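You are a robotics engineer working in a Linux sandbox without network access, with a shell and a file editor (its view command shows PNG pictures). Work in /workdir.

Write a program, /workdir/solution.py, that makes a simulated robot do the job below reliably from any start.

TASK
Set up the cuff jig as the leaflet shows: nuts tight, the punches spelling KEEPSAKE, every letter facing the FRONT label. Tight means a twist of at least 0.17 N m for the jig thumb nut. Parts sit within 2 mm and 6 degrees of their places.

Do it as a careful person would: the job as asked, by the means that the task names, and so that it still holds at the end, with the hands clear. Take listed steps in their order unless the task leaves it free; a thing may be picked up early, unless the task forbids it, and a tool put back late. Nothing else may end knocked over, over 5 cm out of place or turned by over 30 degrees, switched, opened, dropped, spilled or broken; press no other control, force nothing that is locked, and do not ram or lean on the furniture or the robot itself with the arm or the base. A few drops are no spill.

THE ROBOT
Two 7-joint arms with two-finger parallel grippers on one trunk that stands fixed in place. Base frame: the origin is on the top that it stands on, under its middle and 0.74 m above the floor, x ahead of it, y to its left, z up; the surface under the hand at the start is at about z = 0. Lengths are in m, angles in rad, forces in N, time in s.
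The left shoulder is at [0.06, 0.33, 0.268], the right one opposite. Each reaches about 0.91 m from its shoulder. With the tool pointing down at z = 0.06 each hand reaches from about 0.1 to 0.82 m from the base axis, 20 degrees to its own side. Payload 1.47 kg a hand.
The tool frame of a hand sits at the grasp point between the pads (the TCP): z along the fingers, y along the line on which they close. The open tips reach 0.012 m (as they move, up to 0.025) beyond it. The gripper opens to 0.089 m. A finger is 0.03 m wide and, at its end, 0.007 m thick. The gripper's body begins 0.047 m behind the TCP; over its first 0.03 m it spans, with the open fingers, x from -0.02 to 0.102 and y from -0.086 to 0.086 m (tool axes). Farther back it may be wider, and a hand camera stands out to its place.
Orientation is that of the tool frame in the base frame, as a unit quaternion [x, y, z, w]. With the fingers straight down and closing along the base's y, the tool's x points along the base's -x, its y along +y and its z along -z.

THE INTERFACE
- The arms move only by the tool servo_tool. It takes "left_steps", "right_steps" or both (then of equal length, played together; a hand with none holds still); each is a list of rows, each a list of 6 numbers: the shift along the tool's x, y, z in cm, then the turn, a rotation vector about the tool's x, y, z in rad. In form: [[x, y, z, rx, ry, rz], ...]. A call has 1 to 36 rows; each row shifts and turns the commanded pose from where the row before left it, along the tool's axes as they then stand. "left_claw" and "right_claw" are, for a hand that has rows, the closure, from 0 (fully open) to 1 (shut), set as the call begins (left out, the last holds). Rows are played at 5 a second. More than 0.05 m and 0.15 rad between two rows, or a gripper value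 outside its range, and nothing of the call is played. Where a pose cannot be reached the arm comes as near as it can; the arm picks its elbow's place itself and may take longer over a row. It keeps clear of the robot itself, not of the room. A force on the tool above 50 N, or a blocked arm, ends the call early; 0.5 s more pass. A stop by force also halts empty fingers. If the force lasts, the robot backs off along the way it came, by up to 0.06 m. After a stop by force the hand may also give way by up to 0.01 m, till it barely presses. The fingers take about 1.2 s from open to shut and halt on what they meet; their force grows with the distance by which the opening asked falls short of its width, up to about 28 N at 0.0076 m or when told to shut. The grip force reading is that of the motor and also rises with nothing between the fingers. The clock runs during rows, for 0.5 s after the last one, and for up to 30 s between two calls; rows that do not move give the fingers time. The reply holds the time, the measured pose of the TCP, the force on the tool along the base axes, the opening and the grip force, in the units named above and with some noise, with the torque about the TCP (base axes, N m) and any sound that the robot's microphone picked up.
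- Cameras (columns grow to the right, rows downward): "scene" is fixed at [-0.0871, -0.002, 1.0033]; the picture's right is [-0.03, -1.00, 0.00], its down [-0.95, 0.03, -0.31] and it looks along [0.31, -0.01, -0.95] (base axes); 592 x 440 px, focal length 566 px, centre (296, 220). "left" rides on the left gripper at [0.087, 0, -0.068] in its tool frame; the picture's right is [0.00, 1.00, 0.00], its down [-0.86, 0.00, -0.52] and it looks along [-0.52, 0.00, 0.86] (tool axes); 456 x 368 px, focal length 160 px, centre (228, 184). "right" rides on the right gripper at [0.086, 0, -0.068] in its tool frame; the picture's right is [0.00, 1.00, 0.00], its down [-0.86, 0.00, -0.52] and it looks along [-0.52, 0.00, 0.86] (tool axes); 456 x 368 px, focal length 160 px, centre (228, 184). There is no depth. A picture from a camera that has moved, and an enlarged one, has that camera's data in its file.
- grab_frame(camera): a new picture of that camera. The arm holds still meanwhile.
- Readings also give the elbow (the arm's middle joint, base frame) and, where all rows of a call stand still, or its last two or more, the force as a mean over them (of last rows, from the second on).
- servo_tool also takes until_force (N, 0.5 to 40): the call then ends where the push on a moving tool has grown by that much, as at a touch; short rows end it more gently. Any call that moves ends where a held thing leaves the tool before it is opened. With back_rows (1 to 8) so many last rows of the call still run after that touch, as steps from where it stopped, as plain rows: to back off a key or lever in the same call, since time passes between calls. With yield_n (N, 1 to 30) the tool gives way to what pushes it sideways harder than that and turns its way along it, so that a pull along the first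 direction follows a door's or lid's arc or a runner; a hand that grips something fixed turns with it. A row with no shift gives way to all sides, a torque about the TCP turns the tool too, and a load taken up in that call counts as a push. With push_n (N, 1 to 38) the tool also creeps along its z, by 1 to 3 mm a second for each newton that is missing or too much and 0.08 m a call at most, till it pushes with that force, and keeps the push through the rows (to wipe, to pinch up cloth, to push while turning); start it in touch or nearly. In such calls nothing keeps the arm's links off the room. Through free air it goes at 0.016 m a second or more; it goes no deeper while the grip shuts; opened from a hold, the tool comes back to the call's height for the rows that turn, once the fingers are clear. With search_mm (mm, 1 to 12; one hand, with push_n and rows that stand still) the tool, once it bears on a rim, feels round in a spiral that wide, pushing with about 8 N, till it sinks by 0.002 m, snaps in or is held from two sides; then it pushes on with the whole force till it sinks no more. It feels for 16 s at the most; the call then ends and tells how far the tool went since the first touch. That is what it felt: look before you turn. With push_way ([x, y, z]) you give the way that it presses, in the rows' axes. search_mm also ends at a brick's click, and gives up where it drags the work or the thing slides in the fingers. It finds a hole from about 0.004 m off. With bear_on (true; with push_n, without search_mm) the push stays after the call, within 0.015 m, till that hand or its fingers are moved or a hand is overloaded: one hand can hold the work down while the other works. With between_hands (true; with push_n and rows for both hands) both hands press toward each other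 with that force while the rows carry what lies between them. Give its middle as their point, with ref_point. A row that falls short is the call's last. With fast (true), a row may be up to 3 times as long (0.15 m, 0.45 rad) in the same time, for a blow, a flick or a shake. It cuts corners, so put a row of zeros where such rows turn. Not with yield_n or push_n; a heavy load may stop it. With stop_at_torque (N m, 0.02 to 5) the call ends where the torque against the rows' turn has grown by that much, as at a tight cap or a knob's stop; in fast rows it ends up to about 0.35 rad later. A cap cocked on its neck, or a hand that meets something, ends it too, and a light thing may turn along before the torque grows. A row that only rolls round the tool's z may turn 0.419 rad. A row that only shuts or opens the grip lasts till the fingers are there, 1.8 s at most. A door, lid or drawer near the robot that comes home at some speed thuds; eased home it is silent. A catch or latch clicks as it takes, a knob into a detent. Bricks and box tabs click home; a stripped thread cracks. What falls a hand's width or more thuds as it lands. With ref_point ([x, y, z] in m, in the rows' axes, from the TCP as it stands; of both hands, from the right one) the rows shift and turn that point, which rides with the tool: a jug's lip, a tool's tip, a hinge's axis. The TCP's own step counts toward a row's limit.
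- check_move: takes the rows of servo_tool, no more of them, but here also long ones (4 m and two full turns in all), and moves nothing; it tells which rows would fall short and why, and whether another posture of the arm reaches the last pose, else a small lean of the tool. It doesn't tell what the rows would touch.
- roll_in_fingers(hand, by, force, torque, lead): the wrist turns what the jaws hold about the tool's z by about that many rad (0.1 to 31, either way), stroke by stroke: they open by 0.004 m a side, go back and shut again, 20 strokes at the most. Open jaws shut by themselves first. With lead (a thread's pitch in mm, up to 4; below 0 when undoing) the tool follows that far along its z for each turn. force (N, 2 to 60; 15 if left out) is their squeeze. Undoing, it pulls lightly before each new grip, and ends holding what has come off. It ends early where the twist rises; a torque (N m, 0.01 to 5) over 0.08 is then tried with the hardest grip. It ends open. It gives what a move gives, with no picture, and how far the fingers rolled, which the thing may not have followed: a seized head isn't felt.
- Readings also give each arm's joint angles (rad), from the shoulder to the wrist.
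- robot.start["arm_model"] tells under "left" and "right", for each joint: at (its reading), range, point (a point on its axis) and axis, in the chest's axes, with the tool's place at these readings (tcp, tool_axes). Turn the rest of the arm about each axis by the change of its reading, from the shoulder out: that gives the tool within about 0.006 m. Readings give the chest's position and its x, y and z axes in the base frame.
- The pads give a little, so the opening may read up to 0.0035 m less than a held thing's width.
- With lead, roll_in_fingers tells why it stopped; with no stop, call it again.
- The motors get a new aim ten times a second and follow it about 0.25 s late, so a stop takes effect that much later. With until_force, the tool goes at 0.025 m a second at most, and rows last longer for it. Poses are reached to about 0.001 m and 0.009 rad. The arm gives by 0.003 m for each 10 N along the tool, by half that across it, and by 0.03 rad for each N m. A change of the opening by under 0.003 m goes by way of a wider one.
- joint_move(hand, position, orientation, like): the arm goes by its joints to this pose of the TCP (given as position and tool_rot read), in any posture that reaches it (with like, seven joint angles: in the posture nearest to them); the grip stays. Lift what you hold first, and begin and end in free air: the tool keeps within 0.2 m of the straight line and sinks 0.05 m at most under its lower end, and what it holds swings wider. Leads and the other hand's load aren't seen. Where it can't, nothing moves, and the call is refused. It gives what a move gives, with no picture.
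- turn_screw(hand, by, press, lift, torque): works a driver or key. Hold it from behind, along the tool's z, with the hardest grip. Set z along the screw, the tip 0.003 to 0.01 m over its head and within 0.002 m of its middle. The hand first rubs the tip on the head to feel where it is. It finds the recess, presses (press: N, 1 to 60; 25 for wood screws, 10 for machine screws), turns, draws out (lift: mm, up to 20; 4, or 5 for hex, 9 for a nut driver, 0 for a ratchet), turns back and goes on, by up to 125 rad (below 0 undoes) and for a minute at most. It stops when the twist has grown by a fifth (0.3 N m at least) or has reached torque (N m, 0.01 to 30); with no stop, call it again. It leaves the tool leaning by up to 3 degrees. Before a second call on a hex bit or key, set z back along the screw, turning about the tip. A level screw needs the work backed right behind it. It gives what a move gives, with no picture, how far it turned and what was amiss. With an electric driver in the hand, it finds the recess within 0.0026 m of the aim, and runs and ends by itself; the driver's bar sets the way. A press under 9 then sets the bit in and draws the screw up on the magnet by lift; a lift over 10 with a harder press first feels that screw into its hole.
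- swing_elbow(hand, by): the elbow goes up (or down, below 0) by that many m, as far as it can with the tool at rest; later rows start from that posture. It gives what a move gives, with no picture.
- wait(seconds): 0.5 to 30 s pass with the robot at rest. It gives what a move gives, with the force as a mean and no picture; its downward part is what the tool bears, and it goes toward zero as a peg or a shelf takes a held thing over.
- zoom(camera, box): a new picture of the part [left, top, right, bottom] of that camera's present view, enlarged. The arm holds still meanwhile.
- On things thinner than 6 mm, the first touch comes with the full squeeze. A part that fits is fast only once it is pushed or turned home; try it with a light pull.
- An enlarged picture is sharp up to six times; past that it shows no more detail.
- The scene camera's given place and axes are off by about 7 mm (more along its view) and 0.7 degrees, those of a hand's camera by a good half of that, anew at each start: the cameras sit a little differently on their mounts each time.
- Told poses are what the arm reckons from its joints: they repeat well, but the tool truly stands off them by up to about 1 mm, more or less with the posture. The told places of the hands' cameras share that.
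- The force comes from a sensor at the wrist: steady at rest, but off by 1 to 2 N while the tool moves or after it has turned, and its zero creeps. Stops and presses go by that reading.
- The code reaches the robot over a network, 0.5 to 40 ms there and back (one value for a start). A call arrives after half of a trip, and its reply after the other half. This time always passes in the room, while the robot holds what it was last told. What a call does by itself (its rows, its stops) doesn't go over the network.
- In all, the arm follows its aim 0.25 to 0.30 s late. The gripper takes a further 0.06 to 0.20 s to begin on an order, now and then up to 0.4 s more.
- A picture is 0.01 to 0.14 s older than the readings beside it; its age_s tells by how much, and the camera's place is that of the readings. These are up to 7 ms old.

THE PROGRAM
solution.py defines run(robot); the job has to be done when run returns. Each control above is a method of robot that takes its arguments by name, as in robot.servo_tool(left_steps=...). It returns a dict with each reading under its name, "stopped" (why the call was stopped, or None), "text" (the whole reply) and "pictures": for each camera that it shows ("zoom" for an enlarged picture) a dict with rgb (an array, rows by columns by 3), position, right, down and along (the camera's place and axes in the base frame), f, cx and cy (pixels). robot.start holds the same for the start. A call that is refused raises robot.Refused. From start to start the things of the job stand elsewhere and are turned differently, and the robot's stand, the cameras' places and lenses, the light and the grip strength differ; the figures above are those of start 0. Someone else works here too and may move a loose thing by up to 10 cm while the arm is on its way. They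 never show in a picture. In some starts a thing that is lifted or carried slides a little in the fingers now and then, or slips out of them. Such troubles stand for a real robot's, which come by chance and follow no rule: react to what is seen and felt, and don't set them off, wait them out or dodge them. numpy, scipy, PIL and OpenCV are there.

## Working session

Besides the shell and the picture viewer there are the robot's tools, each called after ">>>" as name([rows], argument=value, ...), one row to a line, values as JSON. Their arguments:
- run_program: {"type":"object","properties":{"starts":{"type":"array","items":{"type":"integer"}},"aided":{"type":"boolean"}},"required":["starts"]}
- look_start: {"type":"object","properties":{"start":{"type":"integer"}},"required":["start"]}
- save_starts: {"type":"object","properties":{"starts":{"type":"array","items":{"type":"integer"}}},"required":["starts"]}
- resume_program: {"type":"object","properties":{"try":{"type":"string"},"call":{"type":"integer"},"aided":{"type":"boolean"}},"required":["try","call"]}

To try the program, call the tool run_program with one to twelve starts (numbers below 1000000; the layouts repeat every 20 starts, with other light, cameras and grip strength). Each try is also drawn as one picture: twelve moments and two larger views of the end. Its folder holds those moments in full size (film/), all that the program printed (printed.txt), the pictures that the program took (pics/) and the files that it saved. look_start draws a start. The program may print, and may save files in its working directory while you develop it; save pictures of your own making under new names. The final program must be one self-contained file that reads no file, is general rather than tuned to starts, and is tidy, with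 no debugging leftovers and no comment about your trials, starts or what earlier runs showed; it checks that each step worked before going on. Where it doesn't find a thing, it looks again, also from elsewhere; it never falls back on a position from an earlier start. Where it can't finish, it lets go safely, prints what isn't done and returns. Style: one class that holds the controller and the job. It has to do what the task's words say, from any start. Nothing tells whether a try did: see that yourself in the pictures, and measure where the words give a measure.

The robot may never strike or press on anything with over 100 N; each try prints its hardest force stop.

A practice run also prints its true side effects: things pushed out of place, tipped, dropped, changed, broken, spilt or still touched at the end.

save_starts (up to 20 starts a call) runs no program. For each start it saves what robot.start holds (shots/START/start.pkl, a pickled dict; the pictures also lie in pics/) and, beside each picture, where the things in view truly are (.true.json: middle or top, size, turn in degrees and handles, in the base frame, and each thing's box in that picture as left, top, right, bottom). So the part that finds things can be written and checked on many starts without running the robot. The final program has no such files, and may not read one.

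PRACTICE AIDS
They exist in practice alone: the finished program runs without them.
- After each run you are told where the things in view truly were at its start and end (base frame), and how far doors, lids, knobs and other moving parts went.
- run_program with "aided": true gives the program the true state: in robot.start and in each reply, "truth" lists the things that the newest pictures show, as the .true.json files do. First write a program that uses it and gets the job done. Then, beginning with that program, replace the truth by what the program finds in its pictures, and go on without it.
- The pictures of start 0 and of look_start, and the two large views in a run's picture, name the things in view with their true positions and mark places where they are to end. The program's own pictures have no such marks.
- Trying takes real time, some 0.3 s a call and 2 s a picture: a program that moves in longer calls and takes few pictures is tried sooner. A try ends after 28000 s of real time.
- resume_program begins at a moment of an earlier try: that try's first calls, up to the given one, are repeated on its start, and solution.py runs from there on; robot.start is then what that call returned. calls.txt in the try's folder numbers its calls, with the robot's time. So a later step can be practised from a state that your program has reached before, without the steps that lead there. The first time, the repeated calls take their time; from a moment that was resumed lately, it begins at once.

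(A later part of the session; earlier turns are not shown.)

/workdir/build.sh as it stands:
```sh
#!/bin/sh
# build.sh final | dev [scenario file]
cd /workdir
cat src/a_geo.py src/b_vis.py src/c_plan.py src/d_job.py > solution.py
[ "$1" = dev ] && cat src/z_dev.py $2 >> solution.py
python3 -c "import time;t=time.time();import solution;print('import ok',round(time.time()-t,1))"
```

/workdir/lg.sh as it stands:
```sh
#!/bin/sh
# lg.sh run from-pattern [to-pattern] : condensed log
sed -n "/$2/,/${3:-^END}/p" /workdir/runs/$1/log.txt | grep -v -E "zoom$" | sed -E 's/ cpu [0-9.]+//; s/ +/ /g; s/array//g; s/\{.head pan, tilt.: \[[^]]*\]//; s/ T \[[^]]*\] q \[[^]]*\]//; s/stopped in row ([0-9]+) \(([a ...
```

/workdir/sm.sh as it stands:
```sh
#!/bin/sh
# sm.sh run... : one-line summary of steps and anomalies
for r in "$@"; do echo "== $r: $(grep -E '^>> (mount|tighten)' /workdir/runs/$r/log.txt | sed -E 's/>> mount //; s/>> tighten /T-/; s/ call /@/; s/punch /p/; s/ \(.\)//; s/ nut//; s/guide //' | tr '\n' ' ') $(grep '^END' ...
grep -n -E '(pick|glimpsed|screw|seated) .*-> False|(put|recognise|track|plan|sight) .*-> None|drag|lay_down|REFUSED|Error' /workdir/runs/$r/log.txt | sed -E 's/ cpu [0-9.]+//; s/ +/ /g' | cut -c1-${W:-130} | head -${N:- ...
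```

```bash
cd /workdir && ./lg.sh 021_start30 '>> locate' '>> review' | cut -c1-190 | head -100
```

```text
>> locate punch 8 (E) call 0
 . 1 joint r t 1272.1 [211.1 120.3 162.5 131.3 0. -0.3] w 88.8 F [0.4, 0.3, 0.0] 
 . 3 joint r t 1275.2 [ 210.7 120.4 162.8 -108.4 -0. -0.2] w 88.8 F [0.7, 0.3, -0.3] 
 . 5 joint r t 1278.4 [211.4 120.4 162.6 11.7 0.1 -0.1] w 88.8 F [-2.0, -0.5, -0.4] 
 recognise punch 8 (E) -> None [None, None, None, None, None, None, 0.77, 0.78, 0.71, 0.7, 0.61, 0.52, 0.7, 0.7] 
 . 7 joint r t 1287.5 [222.7 38.2 187.9 90.1 -0.1 -0.1] w 88.8 F [0.1, 0.3, -0.3] 
 . 9 joint r t 1291.7 [212.2 108.2 187.9 -89.8 -0.2 0.1] w 88.8 F [0.1, -0.1, 0.1] 
 recognise punch 8 (E) -> None [0.38, 0.37, 0.36, 0.36, 0.3, 0.27, 0.37, 0.36, 0.36] 
 . 11 joint r t 1295.9 [210.8 119.5 162.5 131.7 -0.2 0.2] w 88.8 F [0.3, 0.5, 0.0] 
 . 13 joint r t 1299.0 [ 211. 120.2 162.8 -108.6 0. 0. ] w 88.8 F [0.3, 0.2, 0.1] 
 . 15 joint r t 1302.2 [211.2 120. 163. 11.4 0.1 0.1] w 88.8 F [-2.3, -0.6, -0.4] 
 . 17 joint r t 1309.9 [179.8 139.5 139.5 135.8 -0.2 0.2] w 88.8 F [0.2, 0.3, 0.1] 
 . 19 joint r t 1313.0 [ 179.4 139. 139.5 -104.3 0.1 -0.1] w 88.8 F [0.1, 0.4, -0.3] 
 . 21 joint r t 1316.2 [179.4 138.8 139.1 15.6 0.1 0. ] w 88.8 F [-2.3, -0.6, -0.8] 
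 recognise punch 8 (E) -> [ 90. 228.7 5.6 79.4 -64. 80.7] ['E', 0.83, 0.83, 0.83, 0.73, 0.73, 0.73, 0.73, 0.73, 0.73] ERR [-0. 0.7 0.6] tilt 90/90.6
>> mount punch 8 (E) call 22
 plan punch 8 (E) -> ('grasp', ([ 26.1, 0. , 21.6, -0. , -105. , -0. ]), 'rack', ([-51., 30., 39., -0., -0., -90.])) 
 . 23 servo r t 1321.1 [179.1 139.1 251.8 15.5 0.1 0.1] w 88.8 F [-1.9, -0.7, -0.4] 
 24 joint_move REFUSED it found no way there; nothing moved [0.093, 0.207, 0.252]
 pick punch 8 (E) -> False 
 seated punch 8 (E) -> False [-396.3 -112.9 -66. -119.6 -13.3 -117.7]
 . 25 servo r t 1321.9 [179.2 139.4 252.3 15.5 0.1 0. ] w 88.8 F [-2.1, -0.8, -0.7] 
>> locate punch 8 (E) call 25
 . 26 joint r t 1327.4 [180.1 139.5 141.3 135.6 0.1 0.2] w 88.8 F [0.7, 0.2, 0.1] 
 . 28 joint r t 1330.5 [ 180.2 138.9 140.1 -104.5 -0.2 0. ] w 88.8 F [0.1, -0.1, -0.1] 
 . 30 joint r t 1333.7 [180.4 139.2 140.4 15.6 -0. 0.1] w 88.8 F [-2.3, -0.6, -0.5] 
 recognise punch 8 (E) -> [ 89.9 228.6 5.3 79.6 -62.5 80. ] ['E', 0.88, 0.88, 0.88, 0.77, 0.77, 0.77, 0.77, 0.77, 0.77] ERR [-0.1 0.6 0.3] tilt 90/90.2
 seated punch 8 (E) -> False [-396.2 -112.9 -66.2 -119.4 -14.8 -118.9]
>> mount punch 8 (E) call 31
 plan punch 8 (E) -> ('grasp', ([ 23.3, 0. , 41.6, -0. , -105. , -0. ]), 'rack', ([-51., 30., 39., -0., -0., -90.])) 
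 . 32 servo r t 1338.6 [180.5 138.9 249.5 15.4 -0. 0.1] w 88.8 F [-1.8, -1.0, -0.6] 
 . 33 joint r t 1344.7 [ 99.9 188.8 249.6 104.4 -15.2 -0.6] w 88.8 F [0.3, -0.2, -0.1] 
 . 34 servo r t 1346.5 [ 99.8 188.7 249.6 104.4 -15.2 -0.6] w 18.8 F [0.0, 0.2, 0.1] 
 . 35 servo r t 1349.0 [100.4 187.3 60.3 104.4 -15.2 -0.6] w 18.8 F [0.0, 0.0, -0.2] 
 track punch 8 (E) -> [ 90.4 227.7 5.3 79.3 -61.6 80. ] [0.94] ERR [ 0.4 -0.3 0.3] tilt 90/89.5
 . 37 servo r t 1349.8 [100. 188.2 53.5 104.4 -14.5 -0.2] w 18.8 F [0.0, 0.2, 0.1] 
 settle -> None [-0.6 0.6 0.6 0.1 -0.1 0. ]
 . 38 servo r t 1351.8 [100.5 187.8 28.1 104.4 -14.4 0.1] w 18.8 F [-0.3, -0.3, 0.7] 
 . 39 servo r t 1353.8 [101. 187.6 28.4 104.4 -14.5 0.1] w 10.1 F [0.0, -0.1, -0.1] 
 pick punch 8 (E) -> True 
 . 40 servo r t 1354.7 [101.2 187.7 36.9 104.2 -14.4 0.2] w 10.1 F [-0.1, -0.3, -0.6] 
 . 41 servo r t 1361.3 [ 237.2 146.8 125.2 -179.3 75. 0.5] w 10.1 F [-0.3, -0.8, -1.1] 
 carry punch 8 (E) -> None 
 track rack -> None [0.12] 
 sight punch 8 (E) -> [2] slid [-0.1 0.1 -0. -0. -0.2 -0. ] ERR [-0.4 -0.3 0.5] tilt 1/0.2
>> locate rack call 42
 . 43 servo r t 1363.0 [ 237.6 146.4 140.7 -179.2 74.9 0.5] w 10.1 F [-0.2, -0.9, -1.4] 
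 . 44 joint r t 1365.3 [229.8 95.7 143. 128.2 -0.1 -0.2] w 10.1 F [0.3, -0.1, -0.7] 
 . 46 joint r t 1368.4 [ 230. 96.2 143.4 -111.8 0.2 -0.1] w 10.1 F [-0.1, 0.0, -1.1] 
 . 48 joint r t 1371.6 [230.3 96. 143.3 8.1 0.1 0. ] w 10.1 F [-2.2, -0.9, -0.7] 
 recognise rack -> [229.7 96. 8.3 -0. -0. -90. ] [0.96, 0.96, 0.96, 0.96, 0.54, 0.49] 
 . 50 servo r t 1381.1 [ 236.9 147.4 121.2 -179.8 75.2 -0.2] w 10.1 F [0.0, -1.0, -1.2] 
 . 51 servo r t 1381.8 [ 236.9 147.3 121.2 -179.8 75.2 -0.2] w 10.1 F [-0.3, -1.0, -1.7] 
 carry punch 8 (E) -> None 
 track rack -> None [0.12] 
 sight punch 8 (E) -> [2] slid [-0.4 -0. -3.4 0. -6.7 0.1] ERR [-0.9 -0.6 1.2] tilt 7/6.5
 . 53 servo r t 1384.1 [ 235.7 147.5 115.1 -179.4 81.6 0.5] w 10.1 F [-0.1, -1.1, -1.5] 
 settle -> None [-0.3 0.4 0.2 0. 0.1 0. ]
 track rack -> None [0.12] 
 sight punch 8 (E) -> [2] slid [-0.1 0. -0. 0. 0. 0. ] ERR [-0.7 -0.5 0.3] tilt 0/0.1
 settle -> None [-0.4 0.4 0.1 0. 0.1 0. ]
 . 55 servo r t 1388.1 [ 236.1 147.2 86.4 -179.6 81.7 0.8] w 10.1 F [-0.2, 0.2, 1.0] TOUCH 12
 lower [236.1 147.1 86. 136.2 0.2 117.6] -> 0.365268131881038 
 put punch 8 (E) -> [ 259.7 147.1 47.3 -0. -0. -180. ] 
 . 56 servo r t 1389.3 [ 236.1 147.1 86.3 -179.6 81.7 0.8] w 19.3 F [0.0, -0.1, 0.0] 
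 . 57 servo r t 1390.4 [ 235.9 147.2 121.4 -179.6 81.6 0.7] w 19.3 F [-0.2, 0.0, -0.1] 
 seated punch 8 (E) -> False [-316.1 57.5 -24.3 -0. 0. -89.5]
 . 58 servo r t 1392.2 [235.9 147.2 121.3 179.8 81.7 0.2] w 88.8 F [-0.2, 0.0, -0.1] 
>> locate rack call 58
 . 59 servo r t 1393.0 [236.1 147.1 135.4 179.8 81.6 0.2] w 88.5 F [0.0, 0.1, -0.1] 
 . 60 joint r t 1395.2 [230.1 95.9 143.1 128.3 0.2 -0.1] w 88.5 F [0.3, 1.0, 0.6] 
 . 62 joint r t 1398.4 [ 229.9 96.1 142.8 -111.9 0.1 -0.1] w 88.8 F [0.2, 1.1, 0.4] 
 . 64 joint r t 1401.6 [230.2 95.8 143.2 8.1 0.2 0. ] w 88.8 F [-1.9, 0.1, 0.3] 
 recognise rack -> [229.9 96. 8.3 -0. 0. -90.1] [0.92, 0.92, 0.92, 0.62] 
>> locate punch 8 (E) call 65
 . 66 joint r t 1409.1 [260.1 146.9 182.5 127.3 0.2 0.1] w 88.8 F [0.4, 0.9, 0.8] 
 . 68 joint r t 1412.2 [ 260.5 147.1 182.1 -112.7 0.2 -0. ] w 88.8 F [0.2, 0.8, 0.5] 
 . 70 joint r t 1415.3 [260.4 147.3 182.3 7.2 0.1 0.1] w 88.8 F [-1.7, -0.1, 0.2] 
 recognise punch 8 (E) -> [ 259.7 147.1 47.4 0.4 0. -179.4] ['E', 0.87, 0.87, 0.87, 0.74, 0.73, 0.73, 0.73, 0.73, 0.74] ERR [-0.3 0.1 0.4] tilt 0/0.3
 seated punch 8 (E) -> False [-316.1 57.5 -24.3 0.2 0.3 -88.9]
>> mount punch 8 (E) call 71
 plan punch 8 (E) -> ('grasp', ([ 10. , -0. , 39.8, -180. , 0. , 0. ]), 'guide bar', ([49., 0., 20., 0., 0., 0.])) 
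 . 72 joint r t 1421.7 [249.7 146.5 118.6 0.5 -0.2 -0. ] w 88.5 F [-1.6, 0.3, 0.2] 
 . 73 servo r t 1423.4 [249.2 147. 118.7 0.6 -0.2 -0. ] w 18.8 F [-1.7, 0.2, 0.4] 
 . 74 servo r t 1424.2 [250.3 147.5 119.8 0.6 -0.2 -0. ] w 18.8 F [-2.0, 0.4, 0.1] 
 track punch 8 (E) -> [ 259.7 147. 47.4 -0.3 0.2 -179.4] [0.97] ERR [-0.3 0. 0.4] tilt 0/0.2
 . 76 servo r t 1425.0 [249.7 146.2 110.7 0.6 -0.2 -0. ] w 18.8 F [-1.5, 0.1, 0.4] 
 settle -> None [-0.1 -0.6 -0.5 -0.1 -0.4 -0.1]
 . 77 servo r t 1426.7 [249.3 147.3 87.3 0.6 0.5 0.2] w 18.8 F [0.0, -0.1, 0.0] 
 . 78 servo r t 1428.7 [249.3 147.3 87.4 0.8 0.5 0.2] w 10.1 F [-0.1, -0.3, 0.1] 
 pick punch 8 (E) -> True 
 . 79 servo r t 1429.9 [249.1 146.6 115.3 0.8 0.5 0.2] w 10.1 F [-0.1, 0.1, -0.7] 
 . 80 servo r t 1437.7 [ 225.6 -118.6 195.6 150.7 -0.3 -0.1] w 10.1 F [1.8, 1.0, -0.1] 
 . 81 servo r t 1440.6 [ 200.1 -177.9 150.2 89.6 0.1 -0.2] w 10.1 F [1.5, 0.6, -0.1] 
 carry punch 8 (E) -> None 
 track guide bar -> [ 200. -119.9 51.8 -0. -0. -90.4] [0.84] ERR [-0. 0.1 -0.2] tilt 0/0.0
 sight punch 8 (E) -> [2] slid [-0.8 -0. 1.4 0. -0.4 0. ] ERR [-0.6 -0.2 -0.1] tilt 0/0.4
 . 83 servo r t 1442.5 [ 199.5 -179.8 142.3 89.6 0.3 0.3] w 10.1 F [1.8, 1.0, -0.1] 
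 settle -> None [-0. -0.5 0.1 0.1 0.3 0. ]
 track guide bar -> [ 200.3 -120. 51.8 -0. -0. -90.5] [0.8] ERR [ 0.3 0. -0.2] tilt 0/0.0
```

```bash
cd /workdir && ./build.sh dev
```

```text
import ok 1.1
```

>>> run_program(starts=[23,43,40,41,44,46,47,49,50,52], aided=true)

```text
start 23: the program ran to its end; ended at 1154 s after 502 calls; force stops 0; side effects: none; picture: runs/022_start23/film.png
truly, at the start (base frame, m): copper cuff blank middle [0.335, -0.12, 0.021], turned -90.0 degrees; blue guide bar middle [0.438, -0.333, 0.01], turned -89.0 degrees; cuff punch middle [0.26, 0.113, 0.047], turned -90.0 degrees; cuff punch middle [0.2, 0.147, 0.047], turned -90.0 degrees; cuff punch middle [0.26, 0.045, 0.047], turned -90.0 degrees; cuff punch middle [0.2, 0.079, 0.047], turned -90.0 degrees; cuff punch middle [0.26, 0.147, 0.047], turned -90.0 degrees; cuff punch middle [0.2, 0.113, 0.047], turned -90.0 degrees; cuff punch middle [0.2, 0.045, 0.047], turned -90.0 degrees; cuff punch middle [0.26, 0.079, 0.047], turned -90.0 degrees; jig thumb nut middle [0.232, -0.266, 0.015], turned -105.0 degrees; jig thumb nut middle [0.218, -0.345, 0.015], turned 103.0 degrees; cuff jig leaflet middle [0.546, -0.118, 0.133], turned -89.0 degrees; grey work board middle [0.275, -0.12, 0.015], turned -90.0 degrees; cuff jig middle [0.2, -0.12, 0.042], turned -90.0 degrees
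truly, at the end (base frame, m): copper cuff blank middle [0.2, -0.121, 0.036], turned 90.0 degrees; blue guide bar middle [0.2, -0.12, 0.052], turned 90.0 degrees; cuff punch middle [0.2, -0.155, 0.072], turned -91.0 degrees; cuff punch middle [0.2, -0.169, 0.072], turned -90.0 degrees; cuff punch middle [0.2, -0.085, 0.072], turned -90.0 degrees; cuff punch middle [0.2, -0.113, 0.072], turned -90.0 degrees; cuff punch middle [0.2, -0.127, 0.072], turned -90.0 degrees; cuff punch middle [0.2, -0.141, 0.072], turned -90.0 degrees; cuff punch middle [0.2, -0.071, 0.072], turned -90.0 degrees; cuff punch middle [0.2, -0.099, 0.072], turned -90.0 degrees; jig thumb nut middle [0.2, -0.028, 0.069], turned -79.0 degrees; jig thumb nut middle [0.199, -0.212, 0.069], turned 146.0 degrees; cuff jig middle [0.2, -0.12, 0.042], turned -90.0 degrees; grey work board middle [0.275, -0.12, 0.015], turned -90.0 degrees; cuff jig leaflet middle [0.546, -0.118, 0.133], turned -89.0 degrees

start 43: the program ran to its end; ended at 1281 s after 590 calls; force stops 0; side effects: none; picture: runs/022_start43/film.png
truly, at the start (base frame, m): copper cuff blank middle [0.335, -0.12, 0.021], turned -90.0 degrees; blue guide bar middle [0.438, -0.333, 0.01], turned -89.0 degrees; cuff punch middle [0.26, 0.113, 0.047], turned -90.0 degrees; cuff punch middle [0.2, 0.147, 0.047], turned -90.0 degrees; cuff punch middle [0.26, 0.045, 0.047], turned -90.0 degrees; cuff punch middle [0.2, 0.079, 0.047], turned -90.0 degrees; cuff punch middle [0.26, 0.147, 0.047], turned -90.0 degrees; cuff punch middle [0.2, 0.113, 0.047], turned -90.0 degrees; cuff punch middle [0.2, 0.045, 0.047], turned -90.0 degrees; cuff punch middle [0.26, 0.079, 0.047], turned -90.0 degrees; jig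 thumb nut middle [0.232, -0.266, 0.015], turned -105.0 degrees; jig thumb nut middle [0.218, -0.345, 0.015], turned 103.0 degrees; cuff jig leaflet middle [0.546, -0.118, 0.133], turned -89.0 degrees; grey work board middle [0.275, -0.12, 0.015], turned -90.0 degrees; cuff jig middle [0.2, -0.12, 0.042], turned -90.0 degrees
truly, at the end (base frame, m): copper cuff blank middle [0.2, -0.119, 0.036], turned 90.0 degrees; blue guide bar middle [0.2, -0.119, 0.052], turned 90.0 degrees; cuff punch middle [0.2, -0.154, 0.072], turned -90.0 degrees; cuff punch middle [0.2, -0.168, 0.072], turned -90.0 degrees; cuff punch middle [0.2, -0.084, 0.072], turned -90.0 degrees; cuff punch middle [0.2, -0.112, 0.072], turned -90.0 degrees; cuff punch middle [0.2, -0.126, 0.072], turned -91.0 degrees; cuff punch middle [0.2, -0.14, 0.072], turned -91.0 degrees; cuff punch middle [0.2, -0.07, 0.072], turned -90.0 degrees; cuff punch middle [0.2, -0.098, 0.072], turned -90.0 degrees; jig thumb nut middle [0.2, -0.028, 0.069], turned 152.0 degrees; jig thumb nut middle [0.2, -0.212, 0.069], turned 95.0 degrees; cuff jig middle [0.2, -0.12, 0.042], turned -90.0 degrees; grey work board middle [0.275, -0.12, 0.015], turned -90.0 degrees; cuff jig leaflet middle [0.546, -0.118, 0.133], turned -89.0 degrees

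start 40: the program ran to its end; ended at 1056 s after 444 calls; force stops 0; side effects: none; picture: runs/022_start40/film.png
truly, at the start (base frame, m): copper cuff blank middle [0.335, -0.12, 0.021], turned -90.0 degrees; blue guide bar middle [0.315, -0.356, 0.018], turned -71.0 degrees; cuff punch middle [0.26, 0.113, 0.047], turned -90.0 degrees; cuff punch middle [0.2, 0.147, 0.047], turned -90.0 degrees; cuff punch middle [0.26, 0.045, 0.047], turned -90.0 degrees; cuff punch middle [0.2, 0.079, 0.047], turned -90.0 degrees; cuff punch middle [0.26, 0.147, 0.047], turned -90.0 degrees; cuff punch middle [0.2, 0.113, 0.047], turned -90.0 degrees; cuff punch middle [0.2, 0.045, 0.047], turned -90.0 degrees; cuff punch middle [0.26, 0.079, 0.047], turned -90.0 degrees; jig thumb nut middle [0.235, -0.29, 0.015], turned -90.0 degrees; jig thumb nut middle [0.235, -0.355, 0.015], turned -90.0 degrees; cuff jig leaflet middle [0.542, -0.069, 0.133], turned -89.0 degrees; grey work board middle [0.275, -0.12, 0.015], turned -90.0 degrees; cuff jig middle [0.2, -0.12, 0.042], turned -90.0 degrees
truly, at the end (base frame, m): copper cuff blank middle [0.2, -0.119, 0.036], turned -90.0 degrees; blue guide bar middle [0.2, -0.12, 0.052], turned -90.0 degrees; cuff punch middle [0.199, -0.156, 0.072], turned -90.0 degrees; cuff punch middle [0.199, -0.17, 0.072], turned -90.0 degrees; cuff punch middle [0.2, -0.085, 0.072], turned -90.0 degrees; cuff punch middle [0.199, -0.113, 0.072], turned -91.0 degrees; cuff punch middle [0.2, -0.127, 0.072], turned -91.0 degrees; cuff punch middle [0.2, -0.141, 0.072], turned -90.0 degrees; cuff punch middle [0.2, -0.072, 0.072], turned -90.0 degrees; cuff punch middle [0.199, -0.099, 0.072], turned -91.0 degrees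; jig thumb nut middle [0.199, -0.212, 0.069], turned -65.0 degrees; jig thumb nut middle [0.2, -0.028, 0.069], turned -19.0 degrees; cuff jig middle [0.2, -0.12, 0.042], turned -90.0 degrees; grey work board middle [0.275, -0.12, 0.015], turned -90.0 degrees; cuff jig leaflet middle [0.542, -0.069, 0.133], turned -89.0 degrees

start 41: the program ran to its end; ended at 1057 s after 446 calls; force stops 0; side effects: none; picture: runs/022_start41/film.png
truly, at the start (base frame, m): copper cuff blank middle [0.335, -0.07, 0.021], turned -90.0 degrees; blue guide bar middle [0.39, -0.25, 0.026], turned -90.0 degrees; cuff punch middle [0.26, 0.163, 0.047], turned -90.0 degrees; cuff punch middle [0.2, 0.197, 0.047], turned -90.0 degrees; cuff punch middle [0.26, 0.095, 0.047], turned -90.0 degrees; cuff punch middle [0.2, 0.129, 0.047], turned -90.0 degrees; cuff punch middle [0.26, 0.197, 0.047], turned -90.0 degrees; cuff punch middle [0.2, 0.163, 0.047], turned -90.0 degrees; cuff punch middle [0.2, 0.095, 0.047], turned -90.0 degrees; cuff punch middle [0.26, 0.129, 0.047], turned -90.0 degrees; jig thumb nut middle [0.235, -0.24, 0.015], turned -90.0 degrees; jig thumb nut middle [0.235, -0.305, 0.015], turned -90.0 degrees; cuff jig leaflet middle [0.539, -0.059, 0.133], turned -89.0 degrees; grey work board middle [0.275, -0.07, 0.015], turned -90.0 degrees; cuff jig middle [0.2, -0.07, 0.042], turned -90.0 degrees
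truly, at the end (base frame, m): copper cuff blank middle [0.2, -0.069, 0.036], turned -90.0 degrees; blue guide bar middle [0.2, -0.07, 0.052], turned -90.0 degrees; cuff punch middle [0.2, -0.105, 0.072], turned -91.0 degrees; cuff punch middle [0.2, -0.119, 0.072], turned -90.0 degrees; cuff punch middle [0.201, -0.036, 0.072], turned -90.0 degrees; cuff punch middle [0.2, -0.064, 0.072], turned -90.0 degrees; cuff punch middle [0.201, -0.077, 0.072], turned -90.0 degrees; cuff punch middle [0.2, -0.091, 0.072], turned -90.0 degrees; cuff punch middle [0.201, -0.021, 0.072], turned -90.0 degrees; cuff punch middle [0.2, -0.049, 0.072], turned -91.0 degrees; jig thumb nut middle [0.2, -0.162, 0.069], turned -132.0 degrees; jig thumb nut middle [0.2, 0.022, 0.069], turned 98.0 degrees; cuff jig middle [0.2, -0.07, 0.042], turned -90.0 degrees; grey work board middle [0.275, -0.07, 0.015], turned -90.0 degrees; cuff jig leaflet middle [0.539, -0.059, 0.133], turned -89.0 degrees

start 44: the program ran to its end; ended at 1156 s after 504 calls; force stops 0; side effects: none; picture: runs/022_start44/film.png
truly, at the start (base frame, m): copper cuff blank middle [0.335, -0.12, 0.021], turned -90.0 degrees; blue guide bar middle [0.313, -0.315, 0.018], turned -76.0 degrees; cuff punch middle [0.26, 0.113, 0.047], turned -90.0 degrees; cuff punch middle [0.2, 0.147, 0.047], turned -90.0 degrees; cuff punch middle [0.26, 0.045, 0.047], turned -90.0 degrees; cuff punch middle [0.2, 0.079, 0.047], turned -90.0 degrees; cuff punch middle [0.26, 0.147, 0.047], turned -90.0 degrees; cuff punch middle [0.2, 0.113, 0.047], turned -90.0 degrees; cuff punch middle [0.2, 0.045, 0.047], turned -90.0 degrees; cuff punch middle [0.26, 0.079, 0.047], turned -90.0 degrees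; jig thumb nut middle [0.235, -0.29, 0.015], turned -90.0 degrees; jig thumb nut middle [0.235, -0.355, 0.015], turned -90.0 degrees; cuff jig leaflet middle [0.537, -0.082, 0.133], turned -91.0 degrees; grey work board middle [0.275, -0.12, 0.015], turned -90.0 degrees; cuff jig middle [0.2, -0.12, 0.042], turned -90.0 degrees
truly, at the end (base frame, m): copper cuff blank middle [0.193, -0.124, 0.036], turned 87.0 degrees; blue guide bar middle [0.194, -0.124, 0.052], turned -93.0 degrees; cuff punch middle [0.192, -0.159, 0.072], turned -93.0 degrees; cuff punch middle [0.191, -0.173, 0.072], turned -93.0 degrees; cuff punch middle [0.195, -0.089, 0.072], turned -93.0 degrees; cuff punch middle [0.194, -0.116, 0.072], turned -93.0 degrees; cuff punch middle [0.193, -0.131, 0.072], turned -92.0 degrees; cuff punch middle [0.192, -0.145, 0.072], turned -93.0 degrees; cuff punch middle [0.196, -0.075, 0.072], turned -93.0 degrees; cuff punch middle [0.195, -0.103, 0.072], turned -93.0 degrees; jig thumb nut middle [0.199, -0.032, 0.069], turned 139.0 degrees; jig thumb nut middle [0.189, -0.216, 0.069], turned -96.0 degrees; cuff jig middle [0.194, -0.124, 0.042], turned -93.0 degrees; grey work board middle [0.275, -0.12, 0.015], turned -90.0 degrees; cuff jig leaflet middle [0.537, -0.082, 0.133], turned -91.0 degrees

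start 46: the program ran to its end; ended at 2360 s after 1084 calls; force stops 1, the hardest at 52 N; side effects: none; picture: runs/022_start46/film.png
truly, at the start (base frame, m): copper cuff blank middle [0.335, -0.12, 0.021], turned -90.0 degrees; blue guide bar middle [0.394, -0.346, 0.026], turned 101.0 degrees; cuff punch middle [0.26, 0.113, 0.047], turned -90.0 degrees; cuff punch middle [0.2, 0.147, 0.047], turned -90.0 degrees; cuff punch middle [0.26, 0.045, 0.047], turned -90.0 degrees; cuff punch middle [0.2, 0.079, 0.047], turned -90.0 degrees; cuff punch middle [0.26, 0.147, 0.047], turned -90.0 degrees; cuff punch middle [0.2, 0.113, 0.047], turned -90.0 degrees; cuff punch middle [0.2, 0.045, 0.047], turned -90.0 degrees; cuff punch middle [0.26, 0.079, 0.047], turned -90.0 degrees; jig thumb nut middle [0.235, -0.29, 0.015], turned -90.0 degrees; jig thumb nut middle [0.235, -0.355, 0.015], turned -90.0 degrees; cuff jig leaflet middle [0.542, -0.12, 0.133], turned -90.0 degrees; grey work board middle [0.275, -0.12, 0.015], turned -90.0 degrees; cuff jig middle [0.2, -0.12, 0.042], turned -90.0 degrees
truly, at the end (base frame, m): copper cuff blank middle [0.2, -0.123, 0.036], turned 90.0 degrees; blue guide bar middle [0.199, -0.122, 0.052], turned 90.0 degrees; cuff punch middle [0.26, 0.113, 0.047], turned -90.0 degrees; cuff punch middle [0.2, 0.147, 0.047], turned -90.0 degrees; cuff punch middle [0.199, -0.087, 0.072], turned -90.0 degrees; cuff punch middle [0.199, -0.115, 0.072], turned -90.0 degrees; cuff punch middle [0.26, 0.148, 0.047], turned -89.0 degrees; cuff punch middle [0.2, 0.113, 0.047], turned -90.0 degrees; cuff punch middle [0.199, -0.073, 0.072], turned -90.0 degrees; cuff punch middle [0.199, -0.101, 0.072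], turned -90.0 degrees; jig thumb nut middle [0.2, -0.214, 0.069], turned -50.0 degrees; jig thumb nut middle [0.199, -0.03, 0.069], turned 19.0 degrees; grey work board middle [0.275, -0.12, 0.015], turned -90.0 degrees; cuff jig middle [0.199, -0.122, 0.042], turned -90.0 degrees; cuff jig leaflet middle [0.542, -0.12, 0.133], turned -90.0 degrees
Stopped: too many tries with the punch 5 (S). Not done: mount punch 5 (S), mount punch 6 (A), mount punch 7 (K), mount punch 8 (E)

start 47: the program ran to its end; ended at 2957 s after 1601 calls; force stops 0; side effects: none; picture: runs/022_start47/film.png
truly, at the start (base frame, m): copper cuff blank middle [0.335, -0.12, 0.021], turned -90.0 degrees; blue guide bar middle [0.38, -0.408, 0.018], turned -2.0 degrees; cuff punch middle [0.26, 0.113, 0.047], turned -90.0 degrees; cuff punch middle [0.2, 0.147, 0.047], turned -90.0 degrees; cuff punch middle [0.26, 0.045, 0.047], turned -90.0 degrees; cuff punch middle [0.2, 0.079, 0.047], turned -90.0 degrees; cuff punch middle [0.26, 0.147, 0.047], turned -90.0 degrees; cuff punch middle [0.2, 0.113, 0.047], turned -90.0 degrees; cuff punch middle [0.2, 0.045, 0.047], turned -90.0 degrees; cuff punch middle [0.26, 0.079, 0.047], turned -90.0 degrees; jig thumb nut middle [0.245, -0.257, 0.015], turned -178.0 degrees; jig thumb nut middle [0.235, -0.355, 0.015], turned -90.0 degrees; cuff jig leaflet middle [0.544, -0.13, 0.133], turned -92.0 degrees; grey work board middle [0.275, -0.12, 0.015], turned -90.0 degrees; cuff jig middle [0.2, -0.12, 0.042], turned -90.0 degrees
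truly, at the end (base frame, m): copper cuff blank middle [0.2, -0.12, 0.036], turned -90.0 degrees; blue guide bar middle [0.2, -0.119, 0.052], turned -90.0 degrees; cuff punch middle [0.199, 0.08, 0.047], turned -90.0 degrees; cuff punch middle [0.199, -0.169, 0.072], turned -90.0 degrees; cuff punch middle [0.2, -0.085, 0.072], turned -90.0 degrees; cuff punch middle [0.2, -0.112, 0.072], turned -90.0 degrees; cuff punch middle [0.2, -0.126, 0.072], turned -90.0 degrees; cuff punch middle [0.2, -0.141, 0.072], turned -90.0 degrees; cuff punch middle [0.2, -0.07, 0.072], turned -90.0 degrees; cuff punch middle [0.2, -0.099, 0.072], turned -90.0 degrees; jig thumb nut middle [0.2, -0.027, 0.069], turned 28.0 degrees; jig thumb nut middle [0.2, -0.211, 0.069], turned -57.0 degrees; grey work board middle [0.275, -0.12, 0.015], turned -90.0 degrees; cuff jig middle [0.2, -0.119, 0.042], turned -90.0 degrees; cuff jig leaflet middle [0.544, -0.13, 0.133], turned -92.0 degrees
Stopped: too many tries with the punch 7 (K). Not done: mount punch 7 (K)

start 49: the program ran to its end; ended at 1080 s after 456 calls; force stops 0; side effects: none; picture: runs/022_start49/film.png
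truly, at the start (base frame, m): copper cuff blank middle [0.335, -0.12, 0.021], turned -90.0 degrees; blue guide bar middle [0.315, -0.414, 0.018], turned 8.0 degrees; cuff punch middle [0.26, 0.113, 0.047], turned -90.0 degrees; cuff punch middle [0.2, 0.147, 0.047], turned -90.0 degrees; cuff punch middle [0.26, 0.045, 0.047], turned -90.0 degrees; cuff punch middle [0.2, 0.079, 0.047], turned -90.0 degrees; cuff punch middle [0.26, 0.147, 0.047], turned -90.0 degrees; cuff punch middle [0.2, 0.113, 0.047], turned -90.0 degrees; cuff punch middle [0.2, 0.045, 0.047], turned -90.0 degrees; cuff punch middle [0.26, 0.079, 0.047], turned -90.0 degrees; jig thumb nut middle [0.235, -0.29, 0.015], turned -90.0 degrees; jig thumb nut middle [0.218, -0.351, 0.015], turned 128.0 degrees; cuff jig leaflet middle [0.54, -0.117, 0.133], turned -91.0 degrees; grey work board middle [0.275, -0.12, 0.015], turned -90.0 degrees; cuff jig middle [0.2, -0.12, 0.042], turned -90.0 degrees
truly, at the end (base frame, m): copper cuff blank middle [0.2, -0.12, 0.036], turned -90.0 degrees; blue guide bar middle [0.2, -0.12, 0.052], turned 90.0 degrees; cuff punch middle [0.2, -0.155, 0.072], turned -90.0 degrees; cuff punch middle [0.199, -0.169, 0.072], turned -91.0 degrees; cuff punch middle [0.2, -0.085, 0.072], turned -90.0 degrees; cuff punch middle [0.2, -0.113, 0.072], turned -90.0 degrees; cuff punch middle [0.2, -0.127, 0.072], turned -90.0 degrees; cuff punch middle [0.2, -0.141, 0.072], turned -91.0 degrees; cuff punch middle [0.2, -0.071, 0.072], turned -90.0 degrees; cuff punch middle [0.2, -0.099, 0.072], turned -90.0 degrees; jig thumb nut middle [0.2, -0.212, 0.069], turned -68.0 degrees; jig thumb nut middle [0.2, -0.028, 0.069], turned -109.0 degrees; cuff jig middle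 [0.2, -0.12, 0.042], turned -90.0 degrees; grey work board middle [0.275, -0.12, 0.015], turned -90.0 degrees; cuff jig leaflet middle [0.54, -0.117, 0.133], turned -91.0 degrees

start 50: the program ran to its end; ended at 1080 s after 452 calls; force stops 0; side effects: none; picture: runs/022_start50/film.png
truly, at the start (base frame, m): copper cuff blank middle [0.335, -0.12, 0.021], turned -90.0 degrees; blue guide bar middle [0.359, -0.371, 0.023], turned 79.0 degrees; cuff punch middle [0.26, 0.113, 0.047], turned -90.0 degrees; cuff punch middle [0.2, 0.147, 0.047], turned -90.0 degrees; cuff punch middle [0.26, 0.045, 0.047], turned -90.0 degrees; cuff punch middle [0.2, 0.079, 0.047], turned -90.0 degrees; cuff punch middle [0.26, 0.147, 0.047], turned -90.0 degrees; cuff punch middle [0.2, 0.113, 0.047], turned -90.0 degrees; cuff punch middle [0.2, 0.045, 0.047], turned -90.0 degrees; cuff punch middle [0.26, 0.079, 0.047], turned -90.0 degrees; jig thumb nut middle [0.235, -0.29, 0.015], turned -90.0 degrees; jig thumb nut middle [0.223, -0.368, 0.015], turned -51.0 degrees; cuff jig leaflet middle [0.548, -0.116, 0.133], turned -90.0 degrees; grey work board middle [0.275, -0.12, 0.015], turned -90.0 degrees; cuff jig middle [0.2, -0.12, 0.042], turned -90.0 degrees
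truly, at the end (base frame, m): copper cuff blank middle [0.2, -0.12, 0.036], turned 90.0 degrees; blue guide bar middle [0.2, -0.12, 0.052], turned 90.0 degrees; cuff punch middle [0.2, -0.155, 0.072], turned -91.0 degrees; cuff punch middle [0.2, -0.169, 0.072], turned -90.0 degrees; cuff punch middle [0.2, -0.085, 0.072], turned -90.0 degrees; cuff punch middle [0.2, -0.113, 0.072], turned -90.0 degrees; cuff punch middle [0.2, -0.127, 0.072], turned -91.0 degrees; cuff punch middle [0.2, -0.141, 0.072], turned -90.0 degrees; cuff punch middle [0.2, -0.071, 0.072], turned -89.0 degrees; cuff punch middle [0.2, -0.099, 0.072], turned -90.0 degrees; jig thumb nut middle [0.2, -0.212, 0.069], turned -94.0 degrees; jig thumb nut middle [0.2, -0.028, 0.069], turned 162.0 degrees; cuff jig middle [0.2, -0.12, 0.042], turned -90.0 degrees; grey work board middle [0.275, -0.12, 0.015], turned -90.0 degrees; cuff jig leaflet middle [0.548, -0.116, 0.133], turned -90.0 degrees

start 52: the program ran to its end; ended at 991 s after 534 calls; force stops 0; side effects: none; picture: runs/022_start52/film.png
truly, at the start (base frame, m): copper cuff blank middle [0.435, -0.02, 0.021], turned -90.0 degrees; blue guide bar middle [0.49, -0.2, 0.026], turned -90.0 degrees; cuff punch middle [0.36, 0.213, 0.047], turned -90.0 degrees; cuff punch middle [0.3, 0.247, 0.047], turned -90.0 degrees; cuff punch middle [0.36, 0.145, 0.047], turned -90.0 degrees; cuff punch middle [0.3, 0.179, 0.047], turned -90.0 degrees; cuff punch middle [0.36, 0.247, 0.047], turned -90.0 degrees; cuff punch middle [0.3, 0.213, 0.047], turned -90.0 degrees; cuff punch middle [0.3, 0.145, 0.047], turned -90.0 degrees; cuff punch middle [0.36, 0.179, 0.047], turned -90.0 degrees; jig thumb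 nut middle [0.349, -0.205, 0.015], turned -50.0 degrees; jig thumb nut middle [0.349, -0.269, 0.015], turned -13.0 degrees; cuff jig leaflet middle [0.642, -0.02, 0.133], turned -90.0 degrees; grey work board middle [0.375, -0.02, 0.015], turned -90.0 degrees; cuff jig middle [0.3, -0.02, 0.042], turned -90.0 degrees
truly, at the end (base frame, m): copper cuff blank middle [0.299, -0.022, 0.036], turned 91.0 degrees; blue guide bar middle [0.298, -0.023, 0.052], turned -89.0 degrees; cuff punch middle [0.36, 0.213, 0.047], turned -90.0 degrees; cuff punch middle [0.3, 0.247, 0.047], turned -90.0 degrees; cuff punch middle [0.36, 0.145, 0.047], turned -90.0 degrees; cuff punch middle [0.3, 0.179, 0.047], turned -90.0 degrees; cuff punch middle [0.36, 0.247, 0.047], turned -90.0 degrees; cuff punch middle [0.3, 0.213, 0.047], turned -90.0 degrees; cuff punch middle [0.3, 0.145, 0.047], turned -90.0 degrees; cuff punch middle [0.36, 0.179, 0.047], turned -90.0 degrees; grey work board middle [0.375, -0.02, 0.015], turned -90.0 degrees; cuff jig middle [0.298, -0.022, 0.042], turned -89.0 degrees; cuff jig leaflet middle [0.642, -0.02, 0.133], turned -90.0 degrees
Stopped: the blank was not found. Not done: mount guide bar, mount left nut, mount right nut, tighten left nut, tighten right nut, mount punch 1 (K), mount punch 2 (E), mount punch 3 (E), mount punch 4 (P), mount punch 5 (S), mount punch 6 (A), mount punch 7 (K), mount punch 8 (E)
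```

```bash
cd /workdir; N=8 ./sm.sh 022_start23 022_start43 022_start44 022_start46 022_start47 022_start52 | cut -c1-420
```

```text
== 022_start23: blank@68 bar@107 bar@146 left@178 right@204 T-left@230 T-right@268 p1@306 p2@332 p3@349 p4@366 p5@383 p6@400 p6@434 p7@450 p8@468  END 1154.4 [] [np.True_, np.True_]
199: seated guide bar -> False [152.4 116.1 61.9 -0.8 -90. -0.8]
644: put punch 6 (A) -> None 
647: seated punch 6 (A) -> False [-253.6 -0.3 -42.9 -0.6 0.5 2.2]
691: seated punch 6 (A) -> False [-253.9 -0.4 -24.2 0. -0.1 -1.1]
== 022_start43: blank@74 bar@137 bar@189 left@224 right@248 T-left@273 T-right@311 p1@355 p2@380 p3@398 p4@425 p5@441 p5@463 p5@487 p6@503 p7@521 p7@540 p8@556  END 1281.4 [] [np.True_, np.True_]
75: recognise right nut -> None 
261: seated guide bar -> False [-178.3 118.2 3.6 -8.7 20.5 45.6]
628: glimpsed punch 3 (E) -> False 
687: pick punch 5 (S) -> False 
688: seated punch 5 (S) -> False [-274.3 57.7 -24.7 0. -0.2 0.9]
706: seated punch 5 (S) -> False [-274.1 57.7 -24.3 -0. 0.5 2.5]
722: pick punch 5 (S) -> False 
723: seated punch 5 (S) -> False [-274.1 57.5 -24.3 -0.2 0.5 1.3]
== 022_start44: blank@70 bar@101 left@135 right@163 right@186 right@213 T-left@261 T-right@299 p1@339 p2@364 p3@381 p4@399 p5@416 p6@434 p7@452 p8@470  END 1156.1 [] [np.True_, np.True_]
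71: recognise right nut -> None 
241: track right nut -> None [0.0] 
242: pick right nut -> False 
251: recognise right nut -> None 
265: seated right nut -> False [ 82.3 24.3 -60.3 -0. -0. -15.1]
309: seated right nut -> False [ 2.5 -8.9 -0.3 -0. -0. -57.6]
326: track jig -> None [0.17] 
336: recognise jig -> None 
== 022_start46: blank@67 bar@98 left@133 right@160 T-left@186 T-right@225 p1@266 p2@294 p3@319 p3@344 p3@369 p3@393 p3@424 p3@452 p4@470 p5@503 p5@532 p5@563 p5@591 p5@622 p5@651 p5@679 p5@709 p5@739 p5@768 p5@796 p5@825 p5@854 p5@882 p5@910 p5@939 p5@969 p5@997 p5@1026 p5@1055  END 2359.8 [('punch 5 (S)', np.False_), ('punch 6 (A)', Fals
465: glimpsed punch 2 (E) -> False 
511: glimpsed punch 3 (E) -> False 
521: seated punch 3 (E) -> False [ 1.5 1.3 -11.2 -10.1 -2.2 -0.3]
553: glimpsed punch 3 (E) -> False 
563: seated punch 3 (E) -> False [34.9 -0.7 -4.2 0.8 89.5 1.4]
592: seated punch 3 (E) -> False [-160.7 147.8 -58.9 127.4 0.2 -127. ]
603: seated punch 3 (E) -> False [-161.3 148.1 -58.6 -127.6 -0. 126.3]
635: seated punch 3 (E) -> False [-178.8 60.1 -24.8 0.3 -0. -179.8]
== 022_start47: blank@74 bar@113 left@147 right@175 T-left@199 T-right@236 p1@277 p2@303 p3@320 p4@344 p5@360 p6@377 p7@395 p7@465 p7@533 p7@597 p7@663 p7@727 p7@792 p7@858 p7@920 p7@987 p7@1050 p7@1113 p7@1177 p7@1244 p7@1288 p7@1325 p8@1342 p8@1405 p7@1461 p7@1488 p7@1545 p7@1562  END 2957.5 [('punch 7 (K)', np.False_)] [np.True_, np.True_]
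75: recognise right nut -> None 
513: glimpsed punch 3 (E) -> False 
716: put punch 7 (K) -> None 
735: seated punch 7 (K) -> False [-302.4 59.8 -24.5 0. 0. 90.4]
753: seated punch 7 (K) -> False [-302.7 59.6 -24.3 0.4 0.2 89.1]
838: put punch 7 (K) -> None 
857: seated punch 7 (K) -> False [-302.3 59.9 -24.5 0. 0. 90.4]
875: seated punch 7 (K) -> False [-303.4 60.3 -24.4 0.5 0. 91.6]
== 022_start52: blank@73 blank@155 bar@194  END 990.9 [('guide bar', False), ('left nut', False), ('righ
190: put blank -> None 
191: plan blank -> None 
194: lay_down -> None 
217: seated blank -> False [-145.3 153.2 -27.1 -0. 0. -0.4]
335: seated guide bar -> False [ 2.8 -1.8 -1. -0. 0.1 0.6]
355: recognise blank -> None [0.0, 0.0, 0.0] 
363: recognise blank -> None 
376: recognise blank -> None 
```

```bash
cd /workdir && ./lg.sh 022_start46 '>> mount punch 3 (E) call 319' '>> mount punch 3 (E) call 369' | cut -c1-200 | head -64
```

```text
>> mount punch 3 (E) call 319
 plan punch 3 (E) -> ('grasp', ([ 10. , -0. , 39.8, -180. , 0. , 0. ]), 'guide bar', ([-21., 0., 20., 0., 0., 0.])) 
 . 320 joint r t 838.4 [259.9 69.8 149.2 90.9 0.6 0.1] w 88.8 F [0.1, 0.1, -0.2] 
 . 321 servo r t 840.1 [259.9 69.4 149. 90.9 0.6 0.1] w 19.3 F [0.1, 0.1, 0.0] 
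 . 322 servo r t 841.0 [259.5 69.3 118.9 90.9 0.7 -0.3] w 19.3 F [0.5, 0.1, -0.1] 
 track punch 3 (E) -> [260. 79. 46.9 -0.1 -0.7 -89.6] [0.97] ERR [ 0. -0. -0.1] tilt 0/0.7
 . 324 servo r t 841.8 [259.8 68.8 111.3 90.2 0.5 -0.3] w 19.3 F [0.0, 0.1, 0.1] 
 settle -> None [ 0.2 -0.5 0.5 0. 0.1 -0.2]
 . 325 servo r t 843.8 [260.2 69.7 86.6 90.2 0.5 -0.3] w 19.3 F [0.3, 0.0, -0.1] 
 . 326 servo r t 845.5 [260.1 69.8 86.5 90.2 0.5 -0.3] w 10.1 F [0.0, -0.2, 0.0] 
 pick punch 3 (E) -> True 
 . 327 servo r t 846.6 [260.2 69.3 114.4 90.2 0.5 -0.3] w 10.1 F [0.2, 0.0, -1.0] 
 . 328 servo r t 852.0 [ 200.6 -107.9 149.1 90.2 0. -0.2] w 10.1 F [0.0, -0.3, -0.5] 
 carry punch 3 (E) -> None 
 track guide bar -> [ 200.2 -119.3 51.3 0.1 0.1 -90.2] [0.82] ERR [ 0.2 -0.3 -0.7] tilt 0/0.2
 sight punch 3 (E) -> [2] slid [-0.2 0. 0. -0. -0.4 0. ] ERR [ 0.7 0.3 -0.6] tilt 1/0.4
 . 330 servo r t 853.8 [ 199.8 -108.1 140.9 89.7 -0.1 -0.1] w 10.1 F [0.2, -0.5, -0.7] 
 settle -> None [-0.5 0.3 0.8 0.3 -0.1 -0.1]
 track guide bar -> [ 200. -120. 51.3 0.1 0.1 -90.2] [0.91] ERR [-0. -1. -0.7] tilt 0/0.2
 sight punch 3 (E) -> [2] slid [-0.1 0. 0.1 -0. -0.2 0. ] ERR [-0.1 1.1 -0.8] tilt 1/0.3
 . 332 servo r t 855.5 [ 199.6 -109.3 139.1 89.7 -0.1 -0.1] w 10.1 F [0.2, -0.1, -0.9] 
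 . 333 servo r t 856.2 [ 199.9 -109.4 140.5 89.7 0.6 0.4] w 10.1 F [0.0, -0.1, -0.8] 
 settle -> None [-0.1 -0.3 0.4 -0.5 0.4 -0.1]
 . 334 servo r t 859.4 [ 200.6 -108.4 111.6 89.8 -0.2 0.4] w 10.1 F [0.3, 1.7, -0.9] TOUCH 12
 lower [ 200. -109.1 111.1 127. -127.5 0.1] -> 0.49205855028499457 
 put punch 3 (E) -> [200. -99. 71.4 0.1 0.1 -90.2] 
 . 335 servo r t 860.6 [ 200.6 -109.4 112.2 89.8 0.4 0.4] w 19.3 F [0.2, -0.1, -0.1] 
 . 336 servo r t 861.7 [ 199.8 -109.5 147. 89.8 0.3 0.3] w 19.3 F [0.0, -0.3, -0.2] 
 seated punch 3 (E) -> True [ 0.6 0.2 -0. 0. 0. -0.1]
 track punch 3 (E) -> [199.9 -99. 71.4 -0.1 0.3 -90.3] [0.87] ERR [-0.1 -1. -0.6] tilt 0/0.2
 glimpsed punch 3 (E) -> False 
 . 338 servo r t 863.5 [ 200. -109.4 147. 89.8 0.2 0.4] w 88.8 F [0.2, -0.3, -0.1] 
>> locate punch 3 (E) call 338
 . 339 joint r t 864.9 [199.8 -98.9 206.6 118.9 -0.1 0.2] w 88.8 F [0.0, -0.3, 0.3] 
 . 341 joint r t 868.0 [ 200.1 -99. 206.4 -121.2 -0.1 0.1] w 88.8 F [0.1, -0.2, 0.1] 
 . 343 joint r t 871.1 [199.9 -98.7 206.1 -1.3 0. 0.2] w 88.8 F [1.1, 1.6, -0.4] 
 recognise punch 3 (E) -> [ 201.1 -100. 60.1 -9.6 6.3 -90.1] ['E', 0.65, 0.67, 0.66, 0.63, 0.64, 0.58, 0.58, 0.61, 0.62] ERR [ 1.1 -2. -11.9] tilt 0/10.3
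 seated punch 3 (E) -> False [ 1.5 1.3 -11.2 -10.1 -2.2 -0.3]
>> mount punch 3 (E) call 344
 plan punch 3 (E) -> ('grasp', ([ 10. , -0. , 39.8, -180. , 0. , 0. ]), 'guide bar', ([-21., 0., 20., 0., 0., 0.])) 
 . 345 joint r t 879.9 [ 213.9 -109. 154.3 89.9 1.7 10. ] w 88.8 F [-0.2, 0.2, -0.1] 
 . 346 servo r t 881.6 [ 213.9 -109. 154.2 89.9 1.7 10. ] w 19.3 F [-0.3, 0.1, -0.1] 
 . 347 servo r t 882.5 [ 213.3 -108.8 131.7 89.9 2.4 10.1] w 19.3 F [0.3, 0.2, 0.5] 
 track punch 3 (E) -> [200.6 -99.7 60.2 -9. 4.9 -89.8] [0.5] ERR [ 0.6 -1.7 -11.8] tilt 0/9.2
 . 349 servo r t 883.3 [ 212.8 -106.7 129.8 89.8 1.8 9.1] w 19.6 F [0.1, -2.0, 13.8] 
 . 350 servo r t 884.1 [ 211.1 -105.7 129.6 90.3 2.4 8.8] w 20.7 F [-2.4, -5.2, 27.9] 
 . 351 servo r t 884.8 [ 211.5 -106. 129.3 90.4 1.8 9. ] w 21.3 F [-4.0, -4.3, 38.5] 
 . 352 servo r t 885.9 [ 211.7 -105.9 128.2 90.2 1.9 9.4] w 35.3 F [0.2, 0.4, 0.0] stopped in row 1 (right hand): the force on the tool passed its limit at 52 N (the readings are from after the stop);
 settle -> None [1.3 2.1 4.6 0.6 0.6 0.1]
 . 353 servo r t 888.1 [ 207.4 -107.6 100.9 90.2 2.6 8.3] w 22.4 F [-0.3, -0.1, -0.4] 
 . 354 servo r t 889.8 [ 206.5 -107.6 102. 90.4 2.6 7.6] w 10.4 F [-4.6, -0.6, 3.5] 
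 pick punch 3 (E) -> True 
 . 355 servo r t 891.0 [ 212. -106.8 128. 90.2 2.6 8.3] w 10.1 F [-0.2, -0.3, -0.9] 
 . 356 servo r t 894.5 [ 200.2 -108.1 151.5 89.7 -0.1 0.2] w 10.1 F [0.2, -0.4, -0.8] 
 carry punch 3 (E) -> None 
 track guide bar -> [ 199.2 -119.3 51.3 0.1 0.1 -89.4] [0.84] ERR [ 0.2 2.7 -0.7] tilt 0/0.2
 sight punch 3 (E) -> [2] slid [ 0.2 0. 10.2 0. 0.3 0. ] ERR [ 0.2 -0.2 -21.5] tilt 2/0.3
 . 358 servo r t 896.3 [ 198.6 -108.8 151. 90.8 -0.6 -0.3] w 10.1 F [0.3, -0.3, -0.4] 
 settle -> None [-0.4 -0.2 -0.3 0.2 -0.3 0.2]
 . 359 servo r t 899.2 [ 198.7 -108.8 126. 90.6 -0.6 -0.2] w 10.1 F [-0.1, -0.2, 0.8] TOUCH 12
 lower [ 199. -108.6 122.3 -127.8 126.3 0.5] -> 3.703285010179954 
 put punch 3 (E) -> [199. -98.4 71.4 0.1 0.1 -89.4] 
 . 360 servo r t 900.7 [ 198.7 -108.8 126. 90.6 -0.6 -0.2] w 19.3 F [0.1, 0.1, -0.1] 
 . 361 servo r t 901.8 [ 198.5 -109.1 161.7 90.7 -0.6 -0.3] w 19.3 F [0.3, 0.0, -0.4] 
```

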